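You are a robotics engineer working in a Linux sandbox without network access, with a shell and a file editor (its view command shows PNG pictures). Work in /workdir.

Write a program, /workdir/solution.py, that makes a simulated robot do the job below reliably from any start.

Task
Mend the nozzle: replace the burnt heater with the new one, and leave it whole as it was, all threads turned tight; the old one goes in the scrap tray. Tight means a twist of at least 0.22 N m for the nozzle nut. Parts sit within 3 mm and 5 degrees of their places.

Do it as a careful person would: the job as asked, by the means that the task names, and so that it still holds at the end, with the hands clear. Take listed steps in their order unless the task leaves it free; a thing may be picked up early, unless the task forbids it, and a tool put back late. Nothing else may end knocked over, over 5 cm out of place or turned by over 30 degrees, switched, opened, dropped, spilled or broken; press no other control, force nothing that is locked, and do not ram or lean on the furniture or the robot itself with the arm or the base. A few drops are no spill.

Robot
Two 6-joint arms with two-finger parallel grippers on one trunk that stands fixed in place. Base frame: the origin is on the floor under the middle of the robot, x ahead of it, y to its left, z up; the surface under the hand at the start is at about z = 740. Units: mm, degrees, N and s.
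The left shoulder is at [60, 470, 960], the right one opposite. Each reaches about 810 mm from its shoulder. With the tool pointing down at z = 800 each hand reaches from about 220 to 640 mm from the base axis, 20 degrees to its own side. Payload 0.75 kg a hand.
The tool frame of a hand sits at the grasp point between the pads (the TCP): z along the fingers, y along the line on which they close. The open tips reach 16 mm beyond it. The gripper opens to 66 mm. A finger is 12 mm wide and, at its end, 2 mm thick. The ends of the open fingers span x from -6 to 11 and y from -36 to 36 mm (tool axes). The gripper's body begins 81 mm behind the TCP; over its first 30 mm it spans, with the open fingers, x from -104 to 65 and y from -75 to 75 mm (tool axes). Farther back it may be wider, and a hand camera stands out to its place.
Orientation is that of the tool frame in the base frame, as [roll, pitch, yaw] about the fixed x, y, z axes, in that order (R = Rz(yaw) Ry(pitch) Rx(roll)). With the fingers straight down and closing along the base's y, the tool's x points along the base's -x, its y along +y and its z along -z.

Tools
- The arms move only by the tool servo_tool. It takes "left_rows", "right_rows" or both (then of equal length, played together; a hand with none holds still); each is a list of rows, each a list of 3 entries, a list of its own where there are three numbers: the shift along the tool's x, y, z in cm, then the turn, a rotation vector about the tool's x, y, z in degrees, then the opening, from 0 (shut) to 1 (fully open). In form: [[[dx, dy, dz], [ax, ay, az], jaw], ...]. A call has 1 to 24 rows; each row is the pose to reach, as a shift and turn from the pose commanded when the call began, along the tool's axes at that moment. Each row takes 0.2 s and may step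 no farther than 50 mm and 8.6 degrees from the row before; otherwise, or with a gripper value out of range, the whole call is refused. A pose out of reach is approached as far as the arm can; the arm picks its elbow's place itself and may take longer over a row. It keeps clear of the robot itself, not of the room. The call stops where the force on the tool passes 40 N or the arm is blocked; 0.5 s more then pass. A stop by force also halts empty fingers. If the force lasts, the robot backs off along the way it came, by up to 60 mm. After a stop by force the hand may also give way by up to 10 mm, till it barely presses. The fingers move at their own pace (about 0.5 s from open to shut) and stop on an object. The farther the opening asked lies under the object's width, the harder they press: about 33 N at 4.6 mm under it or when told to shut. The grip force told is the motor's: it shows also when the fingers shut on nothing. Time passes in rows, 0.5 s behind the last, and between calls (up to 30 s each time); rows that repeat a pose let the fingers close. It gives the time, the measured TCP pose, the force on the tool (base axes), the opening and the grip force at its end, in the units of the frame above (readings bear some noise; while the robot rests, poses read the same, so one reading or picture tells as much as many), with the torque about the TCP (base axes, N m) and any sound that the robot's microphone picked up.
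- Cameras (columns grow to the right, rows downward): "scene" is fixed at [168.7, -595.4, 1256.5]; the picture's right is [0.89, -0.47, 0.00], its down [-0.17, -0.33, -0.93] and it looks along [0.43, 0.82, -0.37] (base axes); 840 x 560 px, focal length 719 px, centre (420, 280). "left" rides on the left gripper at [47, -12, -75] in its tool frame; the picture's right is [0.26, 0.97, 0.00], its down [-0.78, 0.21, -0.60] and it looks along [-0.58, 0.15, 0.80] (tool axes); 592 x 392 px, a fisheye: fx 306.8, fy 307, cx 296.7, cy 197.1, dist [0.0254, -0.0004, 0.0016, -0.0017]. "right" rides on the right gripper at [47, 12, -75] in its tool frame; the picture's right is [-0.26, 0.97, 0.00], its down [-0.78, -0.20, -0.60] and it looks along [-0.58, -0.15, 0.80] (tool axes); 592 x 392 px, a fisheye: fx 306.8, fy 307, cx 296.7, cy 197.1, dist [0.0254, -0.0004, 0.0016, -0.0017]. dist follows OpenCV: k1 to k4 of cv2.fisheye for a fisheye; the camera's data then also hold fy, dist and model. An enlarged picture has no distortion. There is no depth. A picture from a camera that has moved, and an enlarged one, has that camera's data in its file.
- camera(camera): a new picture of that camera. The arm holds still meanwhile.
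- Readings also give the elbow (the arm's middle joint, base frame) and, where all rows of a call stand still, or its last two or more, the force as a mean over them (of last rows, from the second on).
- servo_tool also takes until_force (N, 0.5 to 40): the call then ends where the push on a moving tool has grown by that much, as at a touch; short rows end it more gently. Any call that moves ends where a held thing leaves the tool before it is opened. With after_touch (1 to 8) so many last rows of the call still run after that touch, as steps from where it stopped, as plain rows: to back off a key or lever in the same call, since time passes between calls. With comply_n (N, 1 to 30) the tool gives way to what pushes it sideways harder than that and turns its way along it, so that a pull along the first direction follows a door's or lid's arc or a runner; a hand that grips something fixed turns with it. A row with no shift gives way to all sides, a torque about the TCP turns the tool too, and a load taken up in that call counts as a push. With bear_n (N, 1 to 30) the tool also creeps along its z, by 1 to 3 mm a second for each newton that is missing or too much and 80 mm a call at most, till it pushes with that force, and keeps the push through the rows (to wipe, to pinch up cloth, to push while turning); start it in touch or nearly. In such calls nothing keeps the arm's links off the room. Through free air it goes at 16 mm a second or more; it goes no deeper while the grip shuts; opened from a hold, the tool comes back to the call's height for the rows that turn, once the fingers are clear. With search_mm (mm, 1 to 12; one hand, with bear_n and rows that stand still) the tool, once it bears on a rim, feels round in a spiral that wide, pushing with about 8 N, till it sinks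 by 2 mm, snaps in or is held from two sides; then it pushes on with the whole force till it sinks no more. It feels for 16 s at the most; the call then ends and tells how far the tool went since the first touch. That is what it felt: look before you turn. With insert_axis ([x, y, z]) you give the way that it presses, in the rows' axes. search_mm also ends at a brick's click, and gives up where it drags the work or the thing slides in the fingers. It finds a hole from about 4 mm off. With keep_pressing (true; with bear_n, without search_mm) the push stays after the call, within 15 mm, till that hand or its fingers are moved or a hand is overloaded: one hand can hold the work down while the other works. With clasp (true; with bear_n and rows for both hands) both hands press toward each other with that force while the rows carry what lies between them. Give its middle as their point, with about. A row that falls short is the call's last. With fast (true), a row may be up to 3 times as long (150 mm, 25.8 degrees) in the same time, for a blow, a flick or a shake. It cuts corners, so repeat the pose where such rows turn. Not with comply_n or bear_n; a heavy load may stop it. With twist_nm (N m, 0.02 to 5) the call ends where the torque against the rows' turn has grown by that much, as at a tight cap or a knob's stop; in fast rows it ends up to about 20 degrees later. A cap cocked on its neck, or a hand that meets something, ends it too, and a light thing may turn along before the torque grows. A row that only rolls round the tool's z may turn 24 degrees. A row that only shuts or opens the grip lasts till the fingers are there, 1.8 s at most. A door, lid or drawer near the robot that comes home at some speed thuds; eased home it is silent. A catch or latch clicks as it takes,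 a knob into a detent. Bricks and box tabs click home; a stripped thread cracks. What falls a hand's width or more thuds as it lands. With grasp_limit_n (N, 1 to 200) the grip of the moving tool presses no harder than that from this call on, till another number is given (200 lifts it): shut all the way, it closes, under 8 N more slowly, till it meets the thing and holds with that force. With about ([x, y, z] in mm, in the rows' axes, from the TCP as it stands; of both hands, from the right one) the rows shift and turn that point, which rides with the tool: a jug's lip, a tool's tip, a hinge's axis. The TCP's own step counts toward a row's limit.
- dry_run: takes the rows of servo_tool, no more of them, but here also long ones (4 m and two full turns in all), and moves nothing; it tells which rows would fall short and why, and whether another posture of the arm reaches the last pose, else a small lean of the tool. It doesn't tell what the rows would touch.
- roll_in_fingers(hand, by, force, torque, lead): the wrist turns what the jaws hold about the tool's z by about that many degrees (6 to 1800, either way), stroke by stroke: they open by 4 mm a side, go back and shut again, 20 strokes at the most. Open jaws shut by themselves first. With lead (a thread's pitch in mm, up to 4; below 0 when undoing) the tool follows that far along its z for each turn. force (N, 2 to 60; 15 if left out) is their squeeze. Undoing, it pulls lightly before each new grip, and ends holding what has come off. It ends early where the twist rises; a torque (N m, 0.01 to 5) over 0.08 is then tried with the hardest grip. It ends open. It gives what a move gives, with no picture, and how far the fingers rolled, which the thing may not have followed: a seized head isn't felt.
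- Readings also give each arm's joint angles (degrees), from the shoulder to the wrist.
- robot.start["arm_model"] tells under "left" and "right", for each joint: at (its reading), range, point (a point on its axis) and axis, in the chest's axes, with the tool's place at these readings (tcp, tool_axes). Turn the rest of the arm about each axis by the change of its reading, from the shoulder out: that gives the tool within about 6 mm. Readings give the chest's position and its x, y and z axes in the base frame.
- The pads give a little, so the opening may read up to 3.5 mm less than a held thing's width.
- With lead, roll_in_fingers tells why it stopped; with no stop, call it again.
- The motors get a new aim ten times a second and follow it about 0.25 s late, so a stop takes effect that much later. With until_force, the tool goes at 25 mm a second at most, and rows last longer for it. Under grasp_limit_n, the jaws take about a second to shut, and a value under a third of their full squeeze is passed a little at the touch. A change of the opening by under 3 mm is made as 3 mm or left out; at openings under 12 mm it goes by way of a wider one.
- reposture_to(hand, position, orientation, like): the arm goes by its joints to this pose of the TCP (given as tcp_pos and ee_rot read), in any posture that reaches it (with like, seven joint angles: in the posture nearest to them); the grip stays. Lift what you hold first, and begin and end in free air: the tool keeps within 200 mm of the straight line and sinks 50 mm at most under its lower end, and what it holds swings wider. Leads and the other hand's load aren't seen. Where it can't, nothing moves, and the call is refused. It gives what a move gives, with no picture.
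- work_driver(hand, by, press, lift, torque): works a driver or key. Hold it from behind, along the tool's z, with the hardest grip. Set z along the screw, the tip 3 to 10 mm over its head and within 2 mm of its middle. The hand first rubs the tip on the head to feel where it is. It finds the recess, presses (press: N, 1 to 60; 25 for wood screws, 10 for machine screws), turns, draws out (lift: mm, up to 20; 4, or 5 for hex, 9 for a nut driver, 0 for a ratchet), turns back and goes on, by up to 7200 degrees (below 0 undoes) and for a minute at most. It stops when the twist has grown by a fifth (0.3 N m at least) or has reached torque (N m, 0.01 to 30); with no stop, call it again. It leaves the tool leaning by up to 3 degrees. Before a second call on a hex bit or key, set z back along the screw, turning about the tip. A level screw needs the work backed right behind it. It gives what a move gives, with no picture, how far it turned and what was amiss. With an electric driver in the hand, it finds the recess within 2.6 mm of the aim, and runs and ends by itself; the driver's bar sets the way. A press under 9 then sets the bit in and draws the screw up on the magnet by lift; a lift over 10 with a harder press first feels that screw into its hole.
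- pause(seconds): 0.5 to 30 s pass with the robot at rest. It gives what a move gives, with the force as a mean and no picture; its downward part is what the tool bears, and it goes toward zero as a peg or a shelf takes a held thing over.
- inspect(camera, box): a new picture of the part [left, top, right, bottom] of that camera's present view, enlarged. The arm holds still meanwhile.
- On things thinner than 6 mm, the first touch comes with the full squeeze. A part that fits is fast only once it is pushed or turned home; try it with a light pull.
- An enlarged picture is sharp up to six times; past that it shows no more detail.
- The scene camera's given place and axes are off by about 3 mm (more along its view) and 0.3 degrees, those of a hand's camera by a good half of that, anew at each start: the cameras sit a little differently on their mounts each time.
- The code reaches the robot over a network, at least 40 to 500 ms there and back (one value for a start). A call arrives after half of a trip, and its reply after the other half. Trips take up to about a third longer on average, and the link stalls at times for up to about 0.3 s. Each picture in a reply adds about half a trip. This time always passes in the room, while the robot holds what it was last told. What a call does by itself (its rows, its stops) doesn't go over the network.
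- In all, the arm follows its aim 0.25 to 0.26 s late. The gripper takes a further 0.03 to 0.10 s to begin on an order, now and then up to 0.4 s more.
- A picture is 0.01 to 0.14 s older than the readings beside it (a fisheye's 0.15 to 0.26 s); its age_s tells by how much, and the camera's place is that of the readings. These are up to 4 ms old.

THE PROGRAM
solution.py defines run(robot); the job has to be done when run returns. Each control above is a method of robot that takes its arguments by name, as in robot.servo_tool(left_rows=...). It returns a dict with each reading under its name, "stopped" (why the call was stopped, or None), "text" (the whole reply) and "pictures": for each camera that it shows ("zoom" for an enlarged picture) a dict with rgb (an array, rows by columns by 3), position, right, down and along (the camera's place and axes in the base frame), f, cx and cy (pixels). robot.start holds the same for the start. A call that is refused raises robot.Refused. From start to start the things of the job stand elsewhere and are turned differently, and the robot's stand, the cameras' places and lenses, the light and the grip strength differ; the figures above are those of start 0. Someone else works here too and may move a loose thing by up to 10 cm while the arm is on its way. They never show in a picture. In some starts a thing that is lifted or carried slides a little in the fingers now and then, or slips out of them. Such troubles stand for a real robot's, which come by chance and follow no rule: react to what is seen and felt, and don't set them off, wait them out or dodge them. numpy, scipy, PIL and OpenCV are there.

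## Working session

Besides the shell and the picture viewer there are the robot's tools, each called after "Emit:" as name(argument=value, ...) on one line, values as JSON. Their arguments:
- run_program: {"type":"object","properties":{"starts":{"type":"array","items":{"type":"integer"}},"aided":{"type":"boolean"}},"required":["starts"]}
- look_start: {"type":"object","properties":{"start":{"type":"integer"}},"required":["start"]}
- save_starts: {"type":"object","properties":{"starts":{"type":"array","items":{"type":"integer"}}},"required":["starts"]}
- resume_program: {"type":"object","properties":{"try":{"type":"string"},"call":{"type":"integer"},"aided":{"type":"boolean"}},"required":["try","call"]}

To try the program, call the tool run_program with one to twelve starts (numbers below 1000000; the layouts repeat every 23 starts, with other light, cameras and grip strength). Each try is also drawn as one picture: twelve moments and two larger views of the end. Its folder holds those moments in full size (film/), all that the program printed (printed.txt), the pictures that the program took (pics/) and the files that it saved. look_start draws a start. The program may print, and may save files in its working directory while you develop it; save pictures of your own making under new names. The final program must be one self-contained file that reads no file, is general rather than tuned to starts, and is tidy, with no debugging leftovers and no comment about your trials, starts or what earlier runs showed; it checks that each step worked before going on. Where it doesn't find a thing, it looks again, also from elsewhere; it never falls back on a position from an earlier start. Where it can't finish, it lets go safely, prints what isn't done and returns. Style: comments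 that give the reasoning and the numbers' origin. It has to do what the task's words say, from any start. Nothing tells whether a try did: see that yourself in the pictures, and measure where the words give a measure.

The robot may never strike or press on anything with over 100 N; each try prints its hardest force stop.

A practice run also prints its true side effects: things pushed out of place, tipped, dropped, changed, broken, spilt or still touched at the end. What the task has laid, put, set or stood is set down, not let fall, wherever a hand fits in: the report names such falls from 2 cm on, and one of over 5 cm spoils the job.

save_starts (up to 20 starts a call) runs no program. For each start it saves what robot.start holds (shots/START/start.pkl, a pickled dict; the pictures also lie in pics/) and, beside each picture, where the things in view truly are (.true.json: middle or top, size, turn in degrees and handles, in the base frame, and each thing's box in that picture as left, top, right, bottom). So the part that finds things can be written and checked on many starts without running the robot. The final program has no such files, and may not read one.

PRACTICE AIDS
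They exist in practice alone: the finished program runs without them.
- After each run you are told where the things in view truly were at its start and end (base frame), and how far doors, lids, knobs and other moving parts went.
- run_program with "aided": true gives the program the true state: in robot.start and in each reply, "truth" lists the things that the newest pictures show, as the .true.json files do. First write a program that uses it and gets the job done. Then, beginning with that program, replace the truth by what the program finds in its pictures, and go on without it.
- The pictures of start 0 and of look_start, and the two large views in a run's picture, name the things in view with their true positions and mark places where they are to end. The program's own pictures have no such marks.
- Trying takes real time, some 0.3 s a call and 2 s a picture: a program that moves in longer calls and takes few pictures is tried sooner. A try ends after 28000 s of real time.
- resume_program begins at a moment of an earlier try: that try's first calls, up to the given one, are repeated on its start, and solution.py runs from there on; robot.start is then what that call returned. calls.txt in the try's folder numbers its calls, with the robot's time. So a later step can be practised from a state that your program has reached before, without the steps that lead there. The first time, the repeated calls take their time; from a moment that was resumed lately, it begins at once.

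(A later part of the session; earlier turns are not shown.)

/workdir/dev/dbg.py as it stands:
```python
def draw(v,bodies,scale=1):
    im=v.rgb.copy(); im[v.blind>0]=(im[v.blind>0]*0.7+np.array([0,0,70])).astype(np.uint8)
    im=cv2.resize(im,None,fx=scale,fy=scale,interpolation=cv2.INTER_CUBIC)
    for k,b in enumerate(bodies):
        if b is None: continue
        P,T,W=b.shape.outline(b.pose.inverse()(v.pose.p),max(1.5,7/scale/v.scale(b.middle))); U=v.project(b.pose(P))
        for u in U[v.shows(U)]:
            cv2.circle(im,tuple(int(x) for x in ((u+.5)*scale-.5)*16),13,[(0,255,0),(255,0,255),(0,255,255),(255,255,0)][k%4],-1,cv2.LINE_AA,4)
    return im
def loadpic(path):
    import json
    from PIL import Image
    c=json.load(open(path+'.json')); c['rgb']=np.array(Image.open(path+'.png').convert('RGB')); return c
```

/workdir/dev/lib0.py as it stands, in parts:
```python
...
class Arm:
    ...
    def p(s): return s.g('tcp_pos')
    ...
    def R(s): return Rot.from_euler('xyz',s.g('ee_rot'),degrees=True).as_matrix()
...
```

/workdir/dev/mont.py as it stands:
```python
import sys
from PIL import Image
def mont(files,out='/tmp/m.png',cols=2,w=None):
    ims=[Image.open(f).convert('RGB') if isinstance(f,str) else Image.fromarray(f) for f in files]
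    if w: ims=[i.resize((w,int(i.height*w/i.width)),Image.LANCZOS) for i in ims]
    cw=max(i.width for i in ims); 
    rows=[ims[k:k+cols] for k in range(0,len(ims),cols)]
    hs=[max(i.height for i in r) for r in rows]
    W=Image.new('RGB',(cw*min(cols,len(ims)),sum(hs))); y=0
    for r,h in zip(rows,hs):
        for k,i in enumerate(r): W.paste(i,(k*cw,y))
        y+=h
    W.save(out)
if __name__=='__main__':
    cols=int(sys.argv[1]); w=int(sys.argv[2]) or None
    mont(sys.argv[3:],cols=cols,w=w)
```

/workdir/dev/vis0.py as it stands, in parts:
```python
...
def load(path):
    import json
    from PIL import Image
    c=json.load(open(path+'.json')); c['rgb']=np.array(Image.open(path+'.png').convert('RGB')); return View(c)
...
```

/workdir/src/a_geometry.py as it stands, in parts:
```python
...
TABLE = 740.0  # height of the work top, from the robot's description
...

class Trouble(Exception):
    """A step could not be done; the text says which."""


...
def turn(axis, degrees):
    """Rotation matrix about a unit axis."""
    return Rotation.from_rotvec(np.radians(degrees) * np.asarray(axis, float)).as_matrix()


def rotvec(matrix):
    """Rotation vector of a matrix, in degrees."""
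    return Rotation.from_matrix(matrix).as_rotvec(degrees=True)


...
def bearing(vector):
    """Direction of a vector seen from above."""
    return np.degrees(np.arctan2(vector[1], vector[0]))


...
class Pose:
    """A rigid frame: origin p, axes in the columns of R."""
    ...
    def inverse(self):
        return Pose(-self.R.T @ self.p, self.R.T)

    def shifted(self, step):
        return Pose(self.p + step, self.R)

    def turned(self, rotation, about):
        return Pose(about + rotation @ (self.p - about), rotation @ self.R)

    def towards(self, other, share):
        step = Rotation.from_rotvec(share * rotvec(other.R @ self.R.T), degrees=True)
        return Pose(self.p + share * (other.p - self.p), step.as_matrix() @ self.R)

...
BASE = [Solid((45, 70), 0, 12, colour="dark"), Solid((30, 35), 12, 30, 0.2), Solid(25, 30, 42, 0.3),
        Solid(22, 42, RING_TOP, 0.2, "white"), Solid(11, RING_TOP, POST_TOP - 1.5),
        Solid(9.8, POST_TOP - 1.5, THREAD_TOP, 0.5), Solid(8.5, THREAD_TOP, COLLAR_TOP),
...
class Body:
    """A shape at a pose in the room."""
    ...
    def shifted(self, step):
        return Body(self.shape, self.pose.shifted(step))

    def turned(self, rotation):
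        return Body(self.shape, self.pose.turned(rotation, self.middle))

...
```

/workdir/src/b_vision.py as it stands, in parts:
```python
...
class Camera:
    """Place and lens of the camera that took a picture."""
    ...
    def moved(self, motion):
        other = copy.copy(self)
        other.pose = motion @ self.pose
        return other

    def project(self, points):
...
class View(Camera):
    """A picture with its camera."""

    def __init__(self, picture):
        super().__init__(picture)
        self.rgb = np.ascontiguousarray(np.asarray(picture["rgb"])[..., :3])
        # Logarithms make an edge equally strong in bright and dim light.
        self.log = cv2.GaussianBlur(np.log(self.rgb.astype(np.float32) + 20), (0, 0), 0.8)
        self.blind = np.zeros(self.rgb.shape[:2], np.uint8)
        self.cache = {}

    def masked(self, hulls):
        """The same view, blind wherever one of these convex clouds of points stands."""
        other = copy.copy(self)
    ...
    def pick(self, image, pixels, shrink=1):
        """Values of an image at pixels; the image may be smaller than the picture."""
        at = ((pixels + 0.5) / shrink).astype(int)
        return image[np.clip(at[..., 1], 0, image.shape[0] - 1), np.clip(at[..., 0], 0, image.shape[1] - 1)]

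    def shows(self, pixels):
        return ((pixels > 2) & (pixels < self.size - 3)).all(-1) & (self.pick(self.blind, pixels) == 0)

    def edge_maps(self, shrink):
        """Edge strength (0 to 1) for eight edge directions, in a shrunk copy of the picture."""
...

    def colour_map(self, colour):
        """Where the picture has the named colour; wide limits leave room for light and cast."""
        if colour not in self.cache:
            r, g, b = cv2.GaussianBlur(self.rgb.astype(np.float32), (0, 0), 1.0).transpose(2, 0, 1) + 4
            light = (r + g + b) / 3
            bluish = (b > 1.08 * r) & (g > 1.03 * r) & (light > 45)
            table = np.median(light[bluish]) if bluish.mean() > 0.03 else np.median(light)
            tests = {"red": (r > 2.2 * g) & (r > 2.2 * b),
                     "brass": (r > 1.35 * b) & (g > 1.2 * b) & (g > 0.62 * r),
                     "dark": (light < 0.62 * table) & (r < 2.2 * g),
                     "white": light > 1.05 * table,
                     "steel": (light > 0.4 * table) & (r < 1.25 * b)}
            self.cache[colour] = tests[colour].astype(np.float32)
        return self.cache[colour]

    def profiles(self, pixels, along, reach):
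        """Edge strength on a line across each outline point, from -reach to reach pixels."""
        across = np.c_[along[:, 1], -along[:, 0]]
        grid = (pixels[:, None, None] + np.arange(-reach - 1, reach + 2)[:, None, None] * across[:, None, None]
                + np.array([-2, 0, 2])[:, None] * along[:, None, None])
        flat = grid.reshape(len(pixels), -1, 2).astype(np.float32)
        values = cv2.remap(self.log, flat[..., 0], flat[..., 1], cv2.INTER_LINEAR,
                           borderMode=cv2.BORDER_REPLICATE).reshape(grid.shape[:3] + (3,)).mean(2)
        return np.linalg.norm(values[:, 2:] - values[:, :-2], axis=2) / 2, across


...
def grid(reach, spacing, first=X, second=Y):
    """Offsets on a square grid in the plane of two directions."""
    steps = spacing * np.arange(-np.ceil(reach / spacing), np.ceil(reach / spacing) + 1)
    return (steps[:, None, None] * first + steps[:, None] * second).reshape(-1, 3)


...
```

View /tmp/m.png

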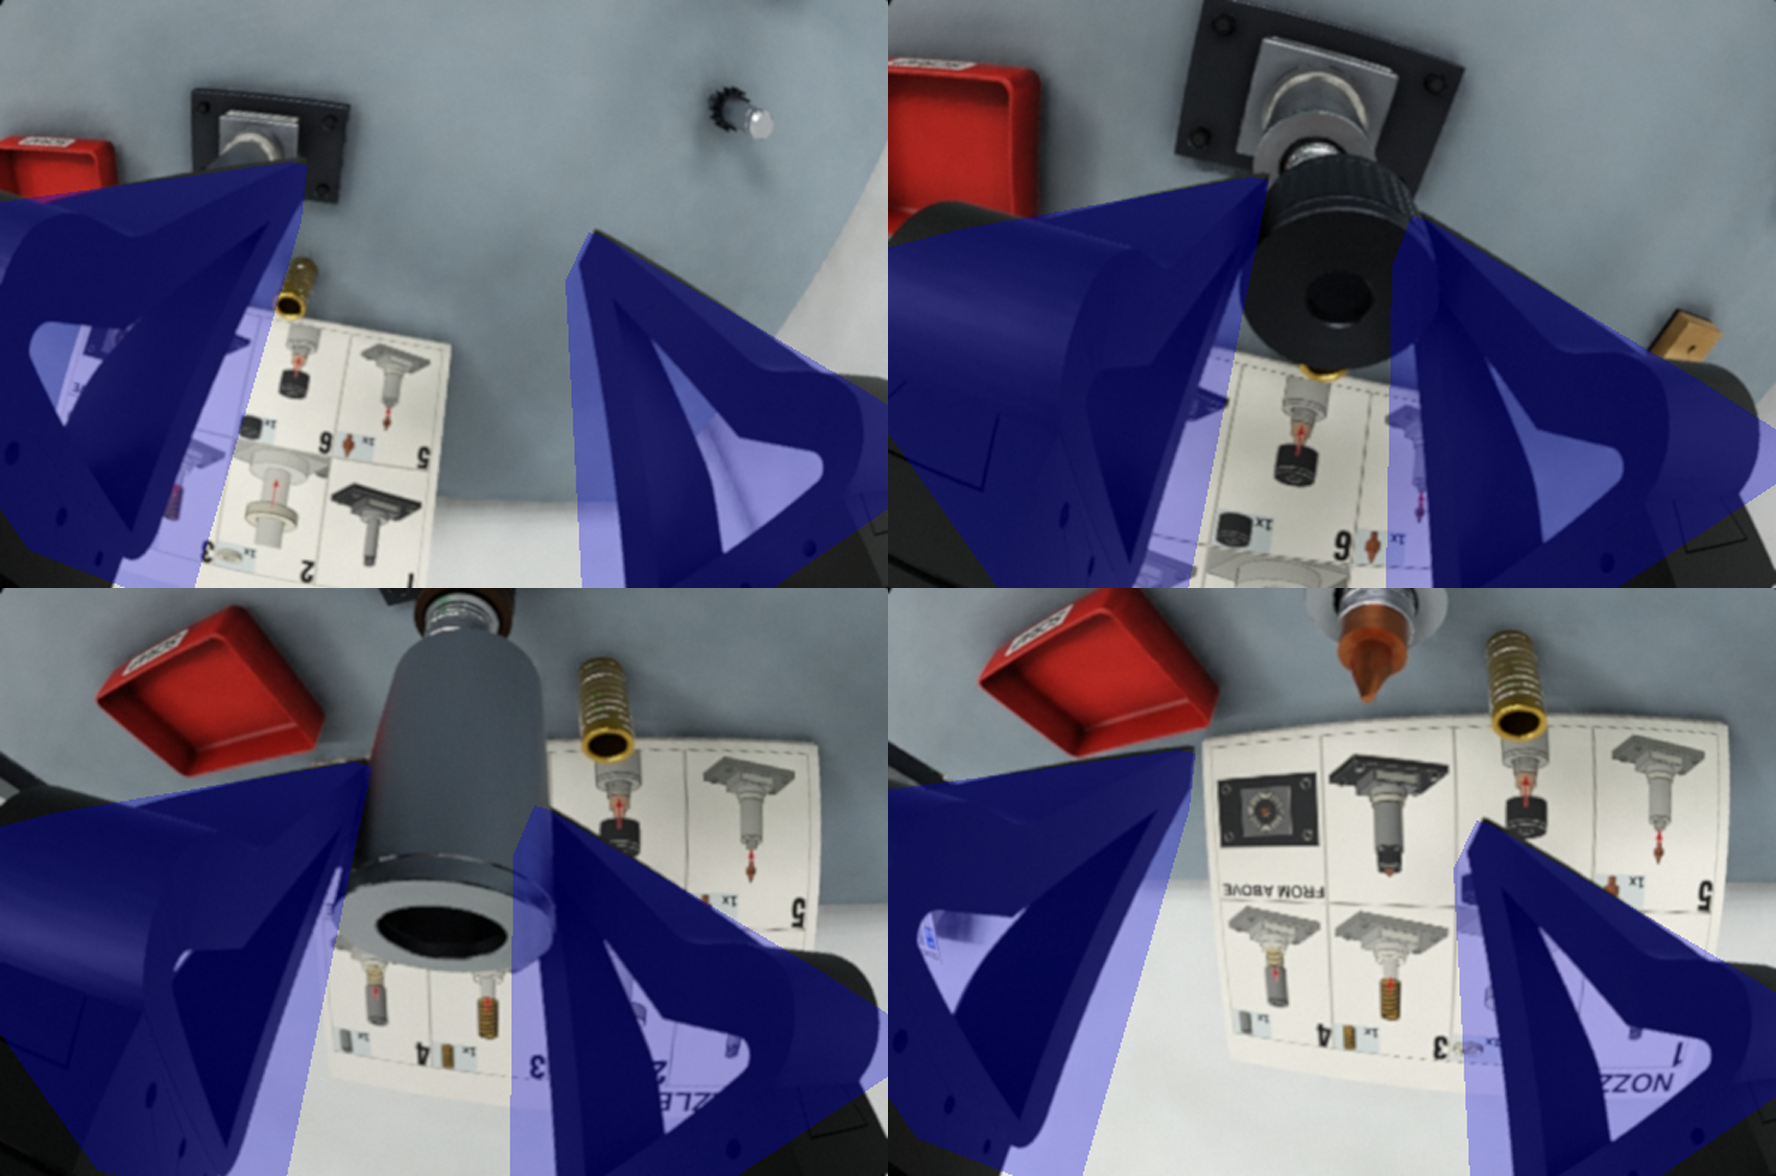

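```bash
cd /workdir; python3 dev/mont.py 2 840 $(for s in 11 13 16 17; do echo shots/$s/pics/000_scene.png; done)
cat > /tmp/c.py <<'EOF'
for f in ('src/a_geometry.py','src/b_vision.py','dev/dbg.py'): exec(open(f).read())
import sys,pickle,json,time; sys.path.insert(0,'dev'); from mont import mont
np.set_printoptions(precision=0,suppress=True,linewidth=150)
for s in range(20):
    st=pickle.load(open(f'shots/{s}/start.pkl','rb')); v=View(st['pictures']['scene'])
    th={t['name']:t for c in ('scene','left','right') for t in json.load(open(f'shots/{s}/pics/000_{c}.true.json'))['things']}
    out=[]
    box=[t['box'] for t in json.load(open(f'shots/{s}/pics/000_scene.true.json'))['things'] if t['name']=='new heater']
    if box:
        b=box[0]; p=v.rgb[b[1]:b[3],b[0]:b[2]].reshape(-1,3); out=np.median(p,0), v.colour_map('brass')[b[1]:b[3],b[0]:b[2]].mean().round(2)
    n=np.array(th['cover tube']['centre']); u=v.project([n[0]-80,n[1]+110,740]).astype(int)
    print(s,n[:2],th['new heater']['centre'][:2],'cam',v.pose.p,'heater',*out,'table',v.rgb[min(u[1],559),u[0]],st['left_tcp_pos'],st['right_tcp_pos'])
EOF
python3 /tmp/c.py
```

```text
0 [490. 200.] [617.0, 241.0] cam [ 169. -595. 1256.] heater [69. 62. 43.] 0.59 table [100 113 122] [395.6, 329.6, 1045.2] [289.0, -25.0, 1043.7]
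1 [490. 100.] [613.0, 209.0] cam [  285. -1082.  1259.] heater [74. 56. 29.] 0.85 table [110 116 119] [310.8, 171.3, 1095.7] [274.0, -96.2, 1102.9]
2 [ 490. -100.] [553.0, 41.0] cam [ 207.  562. 1233.] heater [64. 63. 50.] 0.43 table [103 126 138] [285.3, 50.4, 1044.0] [294.4, -196.8, 1097.4]
3 [490. 100.] [639.0, 149.0] cam [ 132. -721. 1157.] heater [72. 68. 55.] 0.35 table [ 98 115 125] [316.0, 160.4, 1045.9] [276.7, -88.6, 1080.5]
4 [490. 200.] [616.0, 153.0] cam [ 112. -561. 1135.] heater [85. 74. 52.] 0.62 table [121 134 137] [299.3, 292.4, 1108.7] [288.8, -25.3, 1043.8]
5 [490. 100.] [456.0, 222.0] cam [ 175. -750. 1196.] heater [63. 55. 32.] 0.61 table [108 123 132] [291.8, 201.5, 1142.7] [282.8, -63.5, 1044.0]
6 [490. 100.] [499.0, 280.0] cam [  180. -1041.  1281.] heater [66. 58. 30.] 0.74 table [102 117 117] [356.8, 218.9, 1068.6] [282.2, -67.8, 1102.2]
7 [ 490. -150.] [529.0, 98.0] cam [-223.  248. 1208.] heater [85. 80. 57.] 0.56 table [141 157 162] [289.7, 18.8, 1043.3] [329.6, -257.8, 1103.5]
8 [ 490. -100.] [475.0, 111.0] cam [ 167. -877. 1265.] heater [82. 76. 57.] 0.43 table [108 123 131] [281.3, 73.1, 1090.3] [402.5, -260.9, 1045.5]
9 [490. 100.] [448.0, 272.0] cam [ 175. -735. 1093.] heater [72. 64. 49.] 0.43 table [ 93 106 118] [307.7, 176.6, 1114.8] [340.8, -95.6, 1044.6]
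10 [540. 150.] [447.0, 72.0] cam [ 532. -765. 1178.] heater [63. 49. 32.] 0.76 table [84 89 90] [354.2, 223.3, 1045.4] [285.4, -48.6, 1044.3]
11 [490. 100.] [422.0, 222.0] cam [ 469.  848. 1147.] heater [69. 62. 30.] 0.73 table [60 54 24] [292.7, 199.4, 1133.2] [340.1, -100.0, 1044.4]
12 [490. 200.] [588.0, 108.0] cam [ 340.  968. 1197.] heater [62. 51. 28.] 0.76 table [117 128 136] [399.6, 308.4, 1083.1] [289.4, -12.4, 1043.7]
13 [490. 100.] [638.0, 84.0] cam [ 167. -657. 1306.] heater [60. 58. 51.] 0.31 table [ 87 101 114] [360.0, 213.1, 1045.4] [279.4, -77.0, 1068.1]
14 [490. 100.] [322.0, 102.0] cam [ 269.  897. 1233.] heater [83. 78. 60.] 0.49 table [129 146 153] [303.5, 182.1, 1116.1] [282.0, -67.8, 1096.8]
15 [490. 100.] [392.0, 104.0] cam [ 161. -790. 1095.] heater [85. 74. 49.] 0.65 table [232 227 218] [392.2, 260.6, 1045.6] [278.0, -83.2, 1090.4]
16 [490. 200.] [575.0, 250.0] cam [ 179.  857. 1232.] heater [54. 49. 27.] 0.62 table [105 125 133] [422.2, 375.4, 1069.8] [285.4, -49.7, 1044.1]
17 [ 490. -100.] [617.0, 81.0] cam [  -95. -1152.  1183.] heater [80. 76. 64.] 0.28 table [ 89 105 119] [284.5, 54.2, 1043.5] [303.2, -183.2, 1086.0]
18 [490. 200.] [602.0, 165.0] cam [-374. -633. 1162.] heater [76. 66. 52.] 0.43 table [111 128 137] [368.7, 332.1, 1092.6] [289.9, -13.4, 1043.5]
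19 [490. 200.] [587.0, 114.0] cam [-147. -392. 1154.] heater [71. 54. 38.] 0.59 table [111 119 125] [285.9, 210.2, 1135.9] [287.5, -34.2, 1043.3]
```

View /tmp/m.png

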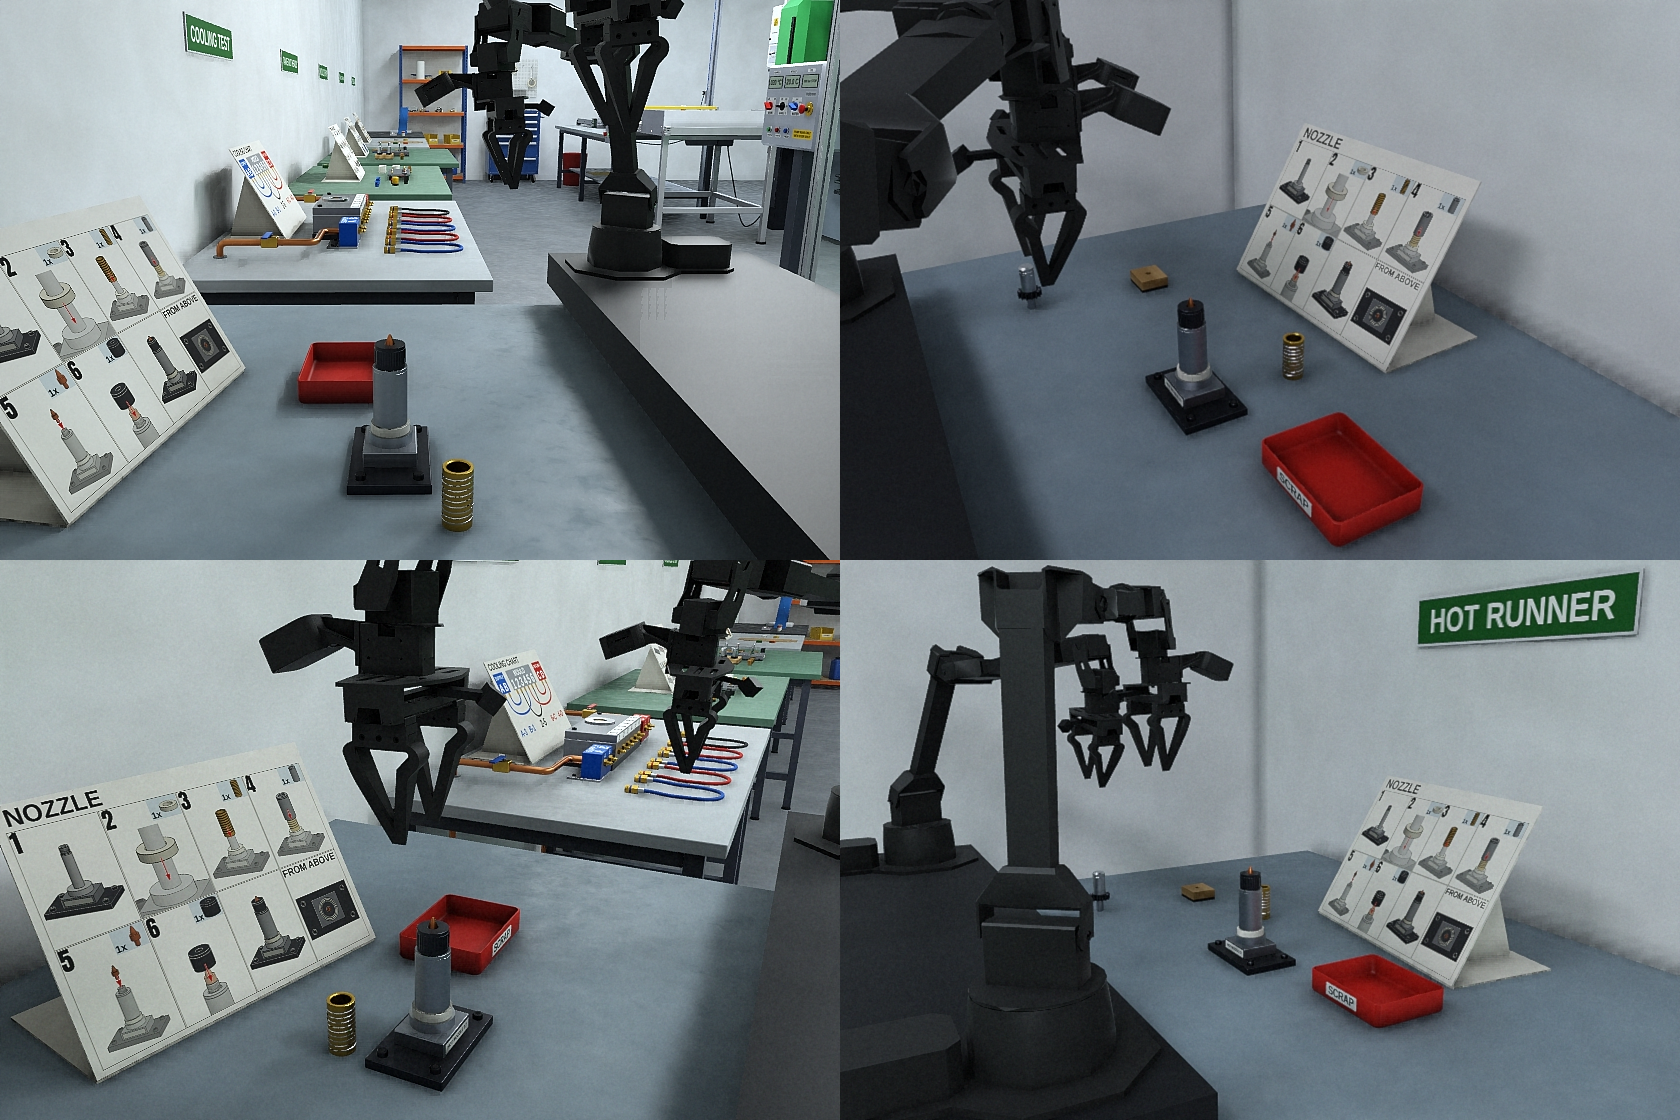

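```bash
cd /workdir; python3 - <<'E'
s=open('src/b_vision.py').read()
a=s.index('    def colour_map(self'); b=s.index('    def profiles(')
s=s[:a]+'''    def table_colour(self):
        """The colour of the work top, which fills most of the area in front of the robot."""
        pixels = self.project(np.array([450, 0, TABLE]) + grid(200, 10, X, 2 * Y))
        seen = self.shows(pixels)
        return np.median(self.pick(self.rgb, pixels[seen]) if seen.sum() > 50 else self.rgb.reshape(-1, 3), axis=0)

    def colour_map(self, colour):
        """Where the picture has the named colour.  Dividing by the table's colour takes out light and cast."""
        if colour not in self.cache:
            smooth = cv2.GaussianBlur(self.rgb.astype(np.float32), (0, 0), 1.0)
            r, g, b = ((smooth + 4) / (self.table + 4)).transpose(2, 0, 1)
            light = (r + g + b) / 3
            tests = {"red": (r > 2.6 * g) & (r > 2.6 * b),
                     "brass": (r > 1.35 * b) & (g > 1.15 * b) & (g > 0.6 * r) & (b < 1.1),
                     "dark": (light < 0.6) & (r < 2.6 * g),
                     "steel": (light > 0.3) & (r < 1.4 * b),
                     "table": (light > 0.55) & (light < 1.35) & (r < 1.2 * b) & (r > 0.8 * b)}
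            self.cache[colour] = tests[colour].astype(np.float32)
        return self.cache[colour]

    def is_bare(self, spot, radius):
        """Whether a disc of the table is in view, of the table's colour and free of edges."""
        offsets = grid(radius, 3)
        pixels = self.project(spot + offsets[np.linalg.norm(offsets, axis=1) < radius])
        edges = self.pick(self.edge_maps(2).max(0), pixels, 2)
        return self.shows(pixels).all() and self.pick(self.colour_map("table"), pixels).all() and edges.max() < 0.35

'''+s[b:]
s=s.replace('''    """A picture with its camera."""

    def __init__(self, picture):
        super().__init__(picture)
''','''    """A picture with its camera; table is the colour in which that camera sees the work top."""

    def __init__(self, picture, table=None):
        super().__init__(picture)
        self.table = table
''')
open('src/b_vision.py','w').write(s)
s=open('src/a_geometry.py').read()
s=s.replace('0.2, "white")','0.2)')
s=s.replace('''class Trouble(Exception):
    """A step could not be done; the text says which."""
''','''class Trouble(Exception):
    """A step did not work; the text says what was seen or felt."""
''')
open('src/a_geometry.py','w').write(s)
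s=open('/tmp/a.py').read()
s=s.replace("v=View(st['pictures']['scene'])","v=View(st['pictures']['scene']); v.table=v.table_colour()")
open('/tmp/a.py','w').write(s)
E
cat > src/c_arm.py <<'EOF'


# ---------------------------------------------------------------- arm

UPPER, FORE, HAND = 305.8, 300.0, 200.0  # link lengths from the arm model; HAND is wrist to TCP
REACH = 588.0  # shoulder to wrist; the robot stops following a little beyond this
# Joint ranges (waist, shoulder, elbow, forearm roll, wrist pitch, wrist roll) with some margin;
# the wrist pitch also keeps clear of the stretched wrist and of the hand meeting the forearm.
RANGE = np.array([[-120, -45, 20, -100, 15, -165], [120, 79, 150, 100, 106, 165]])
# Command minus reading for a joint that is falling (first row) or rising: friction and weight.
# The shoulder's 2.2 degrees are 20 mm at the hand.  Measured, and kept up to date in each move.
LAG = np.array([[-0.13, -1.75, -0.35, -0.14, -0.3, -0.1], [0.15, 0.45, 0.5, 0.14, 0.0, 0.25]])
LAG_DRIFT = np.array([0.15, 0.8, 0.45, 0.2, 0.3, 0.3])  # more than this is a touch, not friction
STILL = np.array([0.02, 0.07, 0.04, 0.05, 0.05, 0.2])  # joint steps too small to be worth making
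DOWN = np.diag([-1.0, 1.0, -1.0])  # fingers down, camera on the -x side
FULL_OPENING = 66.0


def hand_turn(heading, tilt):
    """Fingers down, then leaning by `tilt` toward the compass heading; the camera is behind them."""
    return turn(Z, heading) @ DOWN @ turn(Y, -tilt)


def finger_hulls(opening):
    """Both fingers in the tool frame, as wedges traced from the hand camera's pictures."""
    sections = ((17, -3, 9, 4), (-45, -12, 28, 26), (-62, -14, 34, 32))  # z, x from, x to, thickness
    return [np.array([(x, side * (opening / 2 + y), z) for z, low, high, thick in sections
                      for x in (low, high) for y in (0, thick)], float) for side in (1, -1)]


# The gripper's body as the description gives it, the camera, and the way up to the wrist.
HAND_HULL = np.array([(x, y, z) for x in np.linspace(-104, 65, 8) for y in np.linspace(-75, 75, 7) for z in (-81, -111)]
                     + [(47 + x, y, -60) for x in (-20, 20) for y in (-32, 0, 32)]
                     + [(x, y, z) for x in (-55, 0, 55) for y in (-45, 0, 45) for z in (-140, -170, -200, -230)], float)


def eased(count):
    """Shares of a way for `count` rows, starting and ending gently."""
    return (1 - np.cos(np.pi * np.arange(1, count + 1) / count)) / 2


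def row_count(a, b, pace):
    """Rows for an eased move whose fastest row goes `pace` mm or a sixth as many degrees."""
    return max(1, int(np.ceil(1.57 * max(np.linalg.norm(b.p - a.p), 6 * np.linalg.norm(rotvec(b.R @ a.R.T))) / pace)))


class Arm:
    """One arm with its gripper and camera.

    reading is the pose that the motors report, pose the true one as last calibrated, and
    command the pose last asked for, from which the robot counts the rows of a call.
    """

    def __init__(self, robot, side):
        self.robot, self.side = robot, side
        self.shoulder = np.add(robot.start["chest position"], robot.start["arm_model"][side]["point"][1])
        self.error = Pose(np.zeros(3))  # true against read pose, in axes that turn with the waist
        self.calibrated = False
        self.lag, self.rising = LAG.copy(), np.zeros(6, int)
        self.jaw, self.held = 1.0, None
        self.note(robot.start)
        self.command = self.reading
        first = View(robot.start["pictures"][side])
        self.lens = Camera(robot.start["pictures"][side]).moved(self.reading.inverse())
        self.table = first.masked(self.fingers()).table_colour()

    def note(self, reply):
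        rotation = Rotation.from_euler("xyz", reply[self.side + "_ee_rot"], degrees=True)
        self.reading = Pose(reply[self.side + "_tcp_pos"], rotation.as_matrix())
        self.opening = reply[self.side + "_opening"]
        self.twist = self.reading.axis @ reply[self.side + "_torque"]

    # Geometry

    def joints(self, pose):
        wrist = pose.p - HAND * pose.axis - self.shoulder
        bend = np.arccos(np.clip((wrist @ wrist - UPPER ** 2 - FORE ** 2) / (2 * UPPER * FORE), -1, 1))
        lean = (np.arctan2(np.hypot(wrist[0], wrist[1]), wrist[2])
                - np.arctan2(FORE * np.sin(bend), UPPER + FORE * np.cos(bend)))
        m = (turn(Z, bearing(wrist)) @ turn(Y, np.degrees(lean + bend))).T @ pose.R
        return np.r_[bearing(wrist), np.degrees([lean, bend, np.arctan2(m[1, 2], m[0, 2]), np.arccos(m[2, 2]),
                                                 np.arctan2(m[2, 1], -m[2, 0])])]

    def pose_at(self, joints):
        pose = Pose(self.shoulder)
        for angle, axis, length in zip(joints, (Z, Y, Y, Z, Y, Z), (0, UPPER, FORE, 0, HAND, 0)):
            pose = pose @ Pose(np.zeros(3), turn(axis, angle)) @ Pose(length * Z)
        return pose

    def heading(self, point):
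        return bearing(point - self.shoulder)

    def as_true(self, pose):
        waist = turn(Z, self.heading(pose.p))
        return Pose(pose.p + waist @ self.error.p, waist @ self.error.R @ waist.T @ pose.R)

    def as_read(self, pose):
        waist = turn(Z, self.heading(pose.p - turn(Z, self.heading(pose.p)) @ self.error.p))
        return Pose(pose.p - waist @ self.error.p, waist @ self.error.R.T @ waist.T @ pose.R)

    @property
    def pose(self):
        return self.as_true(self.reading)

    def correct(self, motion):
        """Take it that the hand truly is where this motion brings its supposed pose."""
        true, waist = motion @ self.pose, turn(Z, self.heading(self.reading.p))
        self.error = Pose(waist.T @ (true.p - self.reading.p), waist.T @ true.R @ self.reading.R.T @ waist)
        self.calibrated = True

    def stretch(self, pose):
        return np.linalg.norm(pose.p - HAND * pose.axis - self.shoulder)

    def reaches(self, pose):
        read = self.as_read(pose)
        joints = self.joints(read)
        return self.stretch(read) < REACH and (RANGE[0] < joints).all() and (joints < RANGE[1]).all()

    def aim(self, pose):
        """Joint angles for a true pose; beyond its reach the hand leans outward as far as it must."""
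        read = self.as_read(pose)
        across = turn(Z, self.heading(read.p)) @ -Y
        for _ in range(200):
            if self.stretch(read) < REACH:
                return self.joints(read)
            read = read.turned(turn(across, 0.2), read.p)
        raise Trouble("a pose is out of reach")

    def fingers(self):
        return [self.pose(hull) for hull in finger_hulls(self.opening)]

    def load(self):
        """The held part where it is in the room."""
        return Body(self.held.shape, self.pose @ self.held.pose)

    # Motion

    def call(self, rows, end, **options):
        """Play rows that end at the command `end`; returns why they were stopped, if they were."""
        reply = self.robot.servo_tool(**{self.side + "_rows": rows}, **options)
        self.note(reply)
        self.command = end
        if reply["stopped"]:  # the robot has put its command back to about where the hand got
            self.command = self.reading
        return reply["stopped"]

    def send(self, commands):
        steps = [self.command]
        for pose in commands:  # no row may go over 50 mm or 8.6 degrees
            last, count = steps[-1], row_count(steps[-1], pose, 75)
            steps += [last.towards(pose, (k + 1) / count) for k in range(count)]
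        for first in range(1, len(steps), 24):
            part = steps[first:first + 24]
            shifts = [self.command.inverse() @ pose for pose in part]
            stopped = self.call([[(s.p / 10).tolist(), rotvec(s.R).tolist(), self.jaw] for s in shifts], part[-1])
            if stopped:
                raise Trouble(f"the {self.side} arm was stopped: {stopped}")

    def follow(self, aims, touching=False):
        """Run through joint angles, each joint led by the lag that belongs to its direction."""
        at = self.joints(self.reading)
        lag, driven, commands = self.joints(self.command) - at, np.zeros(6, bool), []
        for aim in aims:
            moving = np.abs(aim - at) > STILL
            self.rising = np.where(moving, aim > at, self.rising)
            lag = np.where(moving, self.lag[self.rising, range(6)], lag)
            if not commands:  # take up the friction first, so that all joints start together
                commands.append(at + lag)
            at, driven = np.where(moving, aim, at), driven | moving
            commands.append(at + lag)
        self.send([self.pose_at(joints) for joints in commands + commands[-1:]])
        if not touching:  # half of a miss is put down to weight, which counts for both directions
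            miss = (at - self.joints(self.reading)) * driven
            self.lag = np.clip(self.lag + miss * (0.5 + 0.5 * (self.rising == [[0], [1]])),
                               LAG - LAG_DRIFT, LAG + LAG_DRIFT)

    def move(self, goal, pace=25.0, within=None, touching=False):
        """Go straight to a true pose; with `within`, go again till the hand is that near sideways."""
        for _ in range(1 if within is None else 4):
            start = self.pose
            self.follow([self.aim(start.towards(goal, share)) for share in eased(row_count(start, goal, pace))], touching)
            miss = goal.p - self.pose.p
            if within and np.hypot(miss[0], miss[1]) < within and abs(miss[2]) < 1 + within:
                break

    def press(self, goal, depth, pace=8.0):
        """Lower the hand to `depth` mm under a pose; how far above that pose it was held up.

        The soft arm gives about 0.8 N for each millimetre that it falls short.
        """
        self.move(goal.shifted(-depth * Z), pace, touching=True)
        return self.pose.p[2] - goal.p[2]

    def relax(self):
        """Put the command in the middle of the friction, where the hand pushes on nothing."""
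        self.send([self.pose_at(self.joints(self.reading) + self.lag.mean(0))])

    def set_jaw(self, opening, **options):
        self.jaw = min(1.0, opening / FULL_OPENING)
        self.call([[[0, 0, 0], [0, 0, 0], self.jaw]] * 2, self.command, **options)

    def roll(self, degrees, advance=0.0, pace=23.5, **options):
        """Turn the wrist alone, clockwise as seen from behind, and advance along the fingers."""
        count = int(np.ceil(abs(degrees) / pace))
        rows = [[[0, 0, advance / 10 * k / count], [0, 0, degrees * k / count], self.jaw] for k in range(1, count + 1)]
        before, was = self.command, self.joints(self.reading)[5]
        stopped = self.call(rows, before @ Pose(advance * Z, turn(Z, degrees)), **options)
        if stopped:
            self.command = before @ Pose(np.zeros(3), turn(Z, self.joints(self.reading)[5] - was))
        return stopped

    # Pictures

    def view(self, points=None, margin=0.0):
        """A picture by the hand's camera, enlarged to these points if any, with the fingers masked."""
        if points is None:
            picture = self.robot.camera(camera=self.side)["pictures"][self.side]
        else:
            box = self.lens.moved(self.pose).box(points, margin)
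            picture = self.robot.inspect(camera=self.side, box=box)["pictures"]["zoom"]
        view = View(picture, self.table)
        self.reading = view.pose @ self.lens.pose.inverse()  # the joints may have crept since the last reply
        return view.moved(self.pose @ self.reading.inverse()).masked(self.fingers())
EOF
export OMP_NUM_THREADS=1 OPENBLAS_NUM_THREADS=1; timeout 300 python3 /tmp/a.py $(seq 0 19) | cut -c1-130
```

```text
0 noz [-4.9  5.6] yaw 0.0 [64  6  6 26] 1.5s | heat [-7.7  0.7] [60 60 38  0] 0.1s | tray [-1.7  7.6] 0.4 [49 49 49 49] 0.7s
1 noz [-11.5 -13.7] yaw -0.0 [63 63  3  7] 1.4s | heat [-13.4 -13.1] [57 51  0  0] 0.1s | tray [-6.6 -2.6] 0.6 [52 52 42 35] 0.7s
2 noz [ 4.7 -0.3] yaw 0.3 [71  8  8 22] 1.4s | heat [ 5.3 -0.1] [68 68 56 55] 0.2s | tray [8.3 0.1] 0.1 [54 54 34 34] 0.7s
3 noz [0.5 5.9] yaw -0.1 [63  9  6 21] 1.4s | heat [-0.4  2.1] [63 63 45  0] 0.2s | tray [3.8 0.7] 0.2 [51 51 52 52] 0.7s
4 noz [1.9 3.6] yaw -1.2 [67 33  7  7] 1.3s | heat [0.6 0.4] [62 58 52 35] 0.2s | tray [3.6 4. ] -0.1 [44 44 44 44] 0.7s
5 noz [ 2.3 14.9] yaw -0.3 [67 29 23  4] 1.3s | heat [ 0.3 16.1] [72 61 50  0] 0.2s | tray [ 5.3 12.3] 0.3 [65 65 65 43] 0.6s
6 noz [-3.2  3.9] yaw 0.0 [64 43 12  6] 1.3s | heat [-2.3  4.4] [67 56 45  0] 0.1s | tray [-0.8  4.9] 0.5 [56 56 55 56] 0.6s
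7 noz [ 3.4 -3.4] yaw -0.1 [71 71 19  6] 1.1s | heat [ 0.9 -3.4] [61 52  0  0] 0.1s | tray [ 5.  -2.5] 0.3 [57 57 57 57] 0.5s
8 noz [9.8 5.7] yaw -0.5 [67  8 32 17] 1.6s | heat [9.2 4.2] [64  0  0 33] 0.2s | tray [11.6  4.2] -0.1 [56 56 56 56] 0.6s
9 noz [-5.2  2.7] yaw -0.6 [63  9 12  6] 1.1s | heat [-6.1  1.9] [65 66 63 39] 0.4s | tray [-1.6  5. ] 0.2 [45 41 41 45] 0.7s
10 noz [ 4.4 -2.2] yaw -0.3 [68 68 68 68] 1.3s | heat [ 4.7 -6.9] [64 65 63 63] 0.2s | tray [4.9 1.6] -0.8 [45 34 37 46] 0.6s
11 noz [ -2.2 -11.1] yaw 0.1 [67 36 26 45] 1.3s | heat [-2.8 -8.9] [75 53 54 39] 0.2s | tray [ -2.2 -19.6] -0.9 [84 84 84 84] 0.6s
12 noz [-1.7 -5.5] yaw -0.2 [78 78 26 21] 1.6s | heat [-1.9 -6.5] [78 48 53 19] 0.2s | tray [-0.1 -6.8] 0.9 [60 60 60 60] 0.6s
13 noz [ 4.3 -9. ] yaw 0.4 [57 26  5  8] 1.3s | heat [ 3.5 -8.8] [55 37 36  0] 0.2s | tray [  5.3 -10.2] -0.3 [48 48 51 51] 0.6s
14 noz [-6.  -1.7] yaw 0.1 [72 26 14 36] 1.5s | heat [-5.2 -3. ] [63 63 39 36] 0.2s | tray [-3.   1.9] -0.2 [56 57 55 54] 0.5s
15 noz [-1.9  2.6] yaw -0.9 [68 10 26 18] 1.3s | heat [-1.7  2.7] [66 37 44 29] 0.2s | tray [0.1 4.8] -0.2 [47 47 48 48] 0.6s
16 noz [0.3 9.8] yaw 0.4 [60 24 19 19] 1.5s | heat [-1.8 11.1] [62 55  0  0] 0.2s | tray [ 1.5 23.4] -0.2 [53 52 47 30] 0.6s
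17 noz [  0.3 -17.2] yaw -1.1 [62 37 40 10] 1.5s | heat [ -5.5 -24.6] [62 44 50 17] 0.2s | tray [ 1.8 -9.6] -0.0 [50 42 50 40] 0.5
18 noz [-8.1 -6.4] yaw -0.8 [63 63 26 25] 1.1s | heat [-386.  -525.6] [25 25 20 27] 0.1s | tray [-3.  -0.3] -0.1 [52 52 52 52] 0.6
19 noz [6.6 2.4] yaw -0.1 [68 20 19 13] 1.3s | heat [6.  0.2] [67 48 44 44] 0.2s | tray [8.8 1.3] -0.3 [65 65 65 65] 0.6s
```

```bash
cd /workdir; cat > /tmp/c.py <<'EOF'
for f in ('src/a_geometry.py','src/b_vision.py','src/c_arm.py','dev/dbg.py'): exec(open(f).read())
import sys,pickle,json,time; sys.path.insert(0,'dev'); from mont import mont
np.set_printoptions(precision=0,suppress=True,linewidth=150)
class R: pass
for s in range(20):
    st=pickle.load(open(f'shots/{s}/start.pkl','rb')); v=View(st['pictures']['scene']); r=R(); r.start=st
    print(s,v.table_colour(),Arm(r,'left').table,Arm(r,'right').table, st['chest position'],st['arm_model']['right']['point'][1])
EOF
python3 /tmp/c.py; python3 dev/mont.py 3 600 shots/18/pics/000_scene.png shots/18/pics/000_left.png shots/18/pics/000_right.png
```

```text
0 [ 96. 102. 109.] [123. 135. 142.] [140. 155. 178.] [-0.0, -0.1, 959.9] [60.0, -470.0, 0.0]
1 [113. 116. 119.] [142. 155. 160.] [162. 172. 181.] [0.0, 0.1, 960.0] [60.0, -470.0, 0.0]
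2 [102. 120. 131.] [128. 149. 164.] [151. 168. 181.] [-0.1, -0.0, 960.0] [60.0, -470.0, 0.0]
3 [ 97. 109. 119.] [140. 163. 175.] [138. 156. 168.] [0.1, -0.1, 960.0] [60.0, -470.0, 0.0]
4 [116. 118. 120.] [142. 147. 145.] [144. 153. 152.] [-0.0, 0.1, 960.1] [60.0, -470.0, 0.0]
5 [108. 117. 125.] [125. 134. 147.] [135. 144. 152.] [-0.0, -0.0, 960.1] [60.0, -470.0, 0.0]
6 [107. 119. 119.] [118. 131. 136.] [145. 159. 164.] [-0.0, -0.0, 960.1] [60.0, -470.0, 0.0]
7 [128. 139. 143.] [151. 164. 167.] [179. 178. 176.] [0.1, -0.0, 960.0] [60.0, -470.0, 0.0]
8 [107. 117. 123.] [134. 149. 155.] [138. 138. 140.] [-0.1, 0.0, 960.1] [60.0, -470.0, 0.0]
9 [ 95. 103. 113.] [148. 168. 183.] [107. 118. 128.] [0.0, -0.1, 959.9] [60.0, -470.0, 0.0]
10 [85. 87. 86.] [145. 143. 140.] [176. 183. 184.] [-0.1, -0.0, 960.0] [60.0, -470.0, 0.0]
11 [125. 139. 148.] [133. 145. 149.] [158. 168. 170.] [-0.1, -0.2, 960.0] [60.0, -470.0, 0.0]
12 [123. 132. 140.] [118. 127. 133.] [138. 149. 156.] [0.2, -0.0, 959.9] [60.0, -470.0, 0.0]
13 [ 83.  93. 105.] [124. 152. 175.] [120. 132. 145.] [-0.1, -0.1, 959.9] [60.0, -470.0, 0.0]
14 [131. 145. 151.] [127. 151. 163.] [125. 142. 151.] [-0.1, 0.1, 959.8] [60.0, -470.0, 0.0]
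15 [122. 132. 140.] [161. 179. 191.] [135. 154. 171.] [-0.1, 0.1, 960.0] [60.0, -470.0, 0.0]
16 [115. 131. 139.] [106. 117. 128.] [145. 148. 148.] [-0.1, -0.2, 960.1] [60.0, -470.0, 0.0]
17 [ 87.  99. 110.] [109. 123. 132.] [130. 144. 154.] [0.0, 0.1, 959.9] [60.0, -470.0, 0.0]
18 [80. 60. 63.] [104. 120. 130.] [139. 153. 162.] [0.1, 0.1, 960.1] [60.0, -470.0, 0.0]
19 [106. 107. 112.] [131. 145. 145.] [128. 139. 152.] [0.0, 0.0, 959.9] [60.0, -470.0, 0.0]
```

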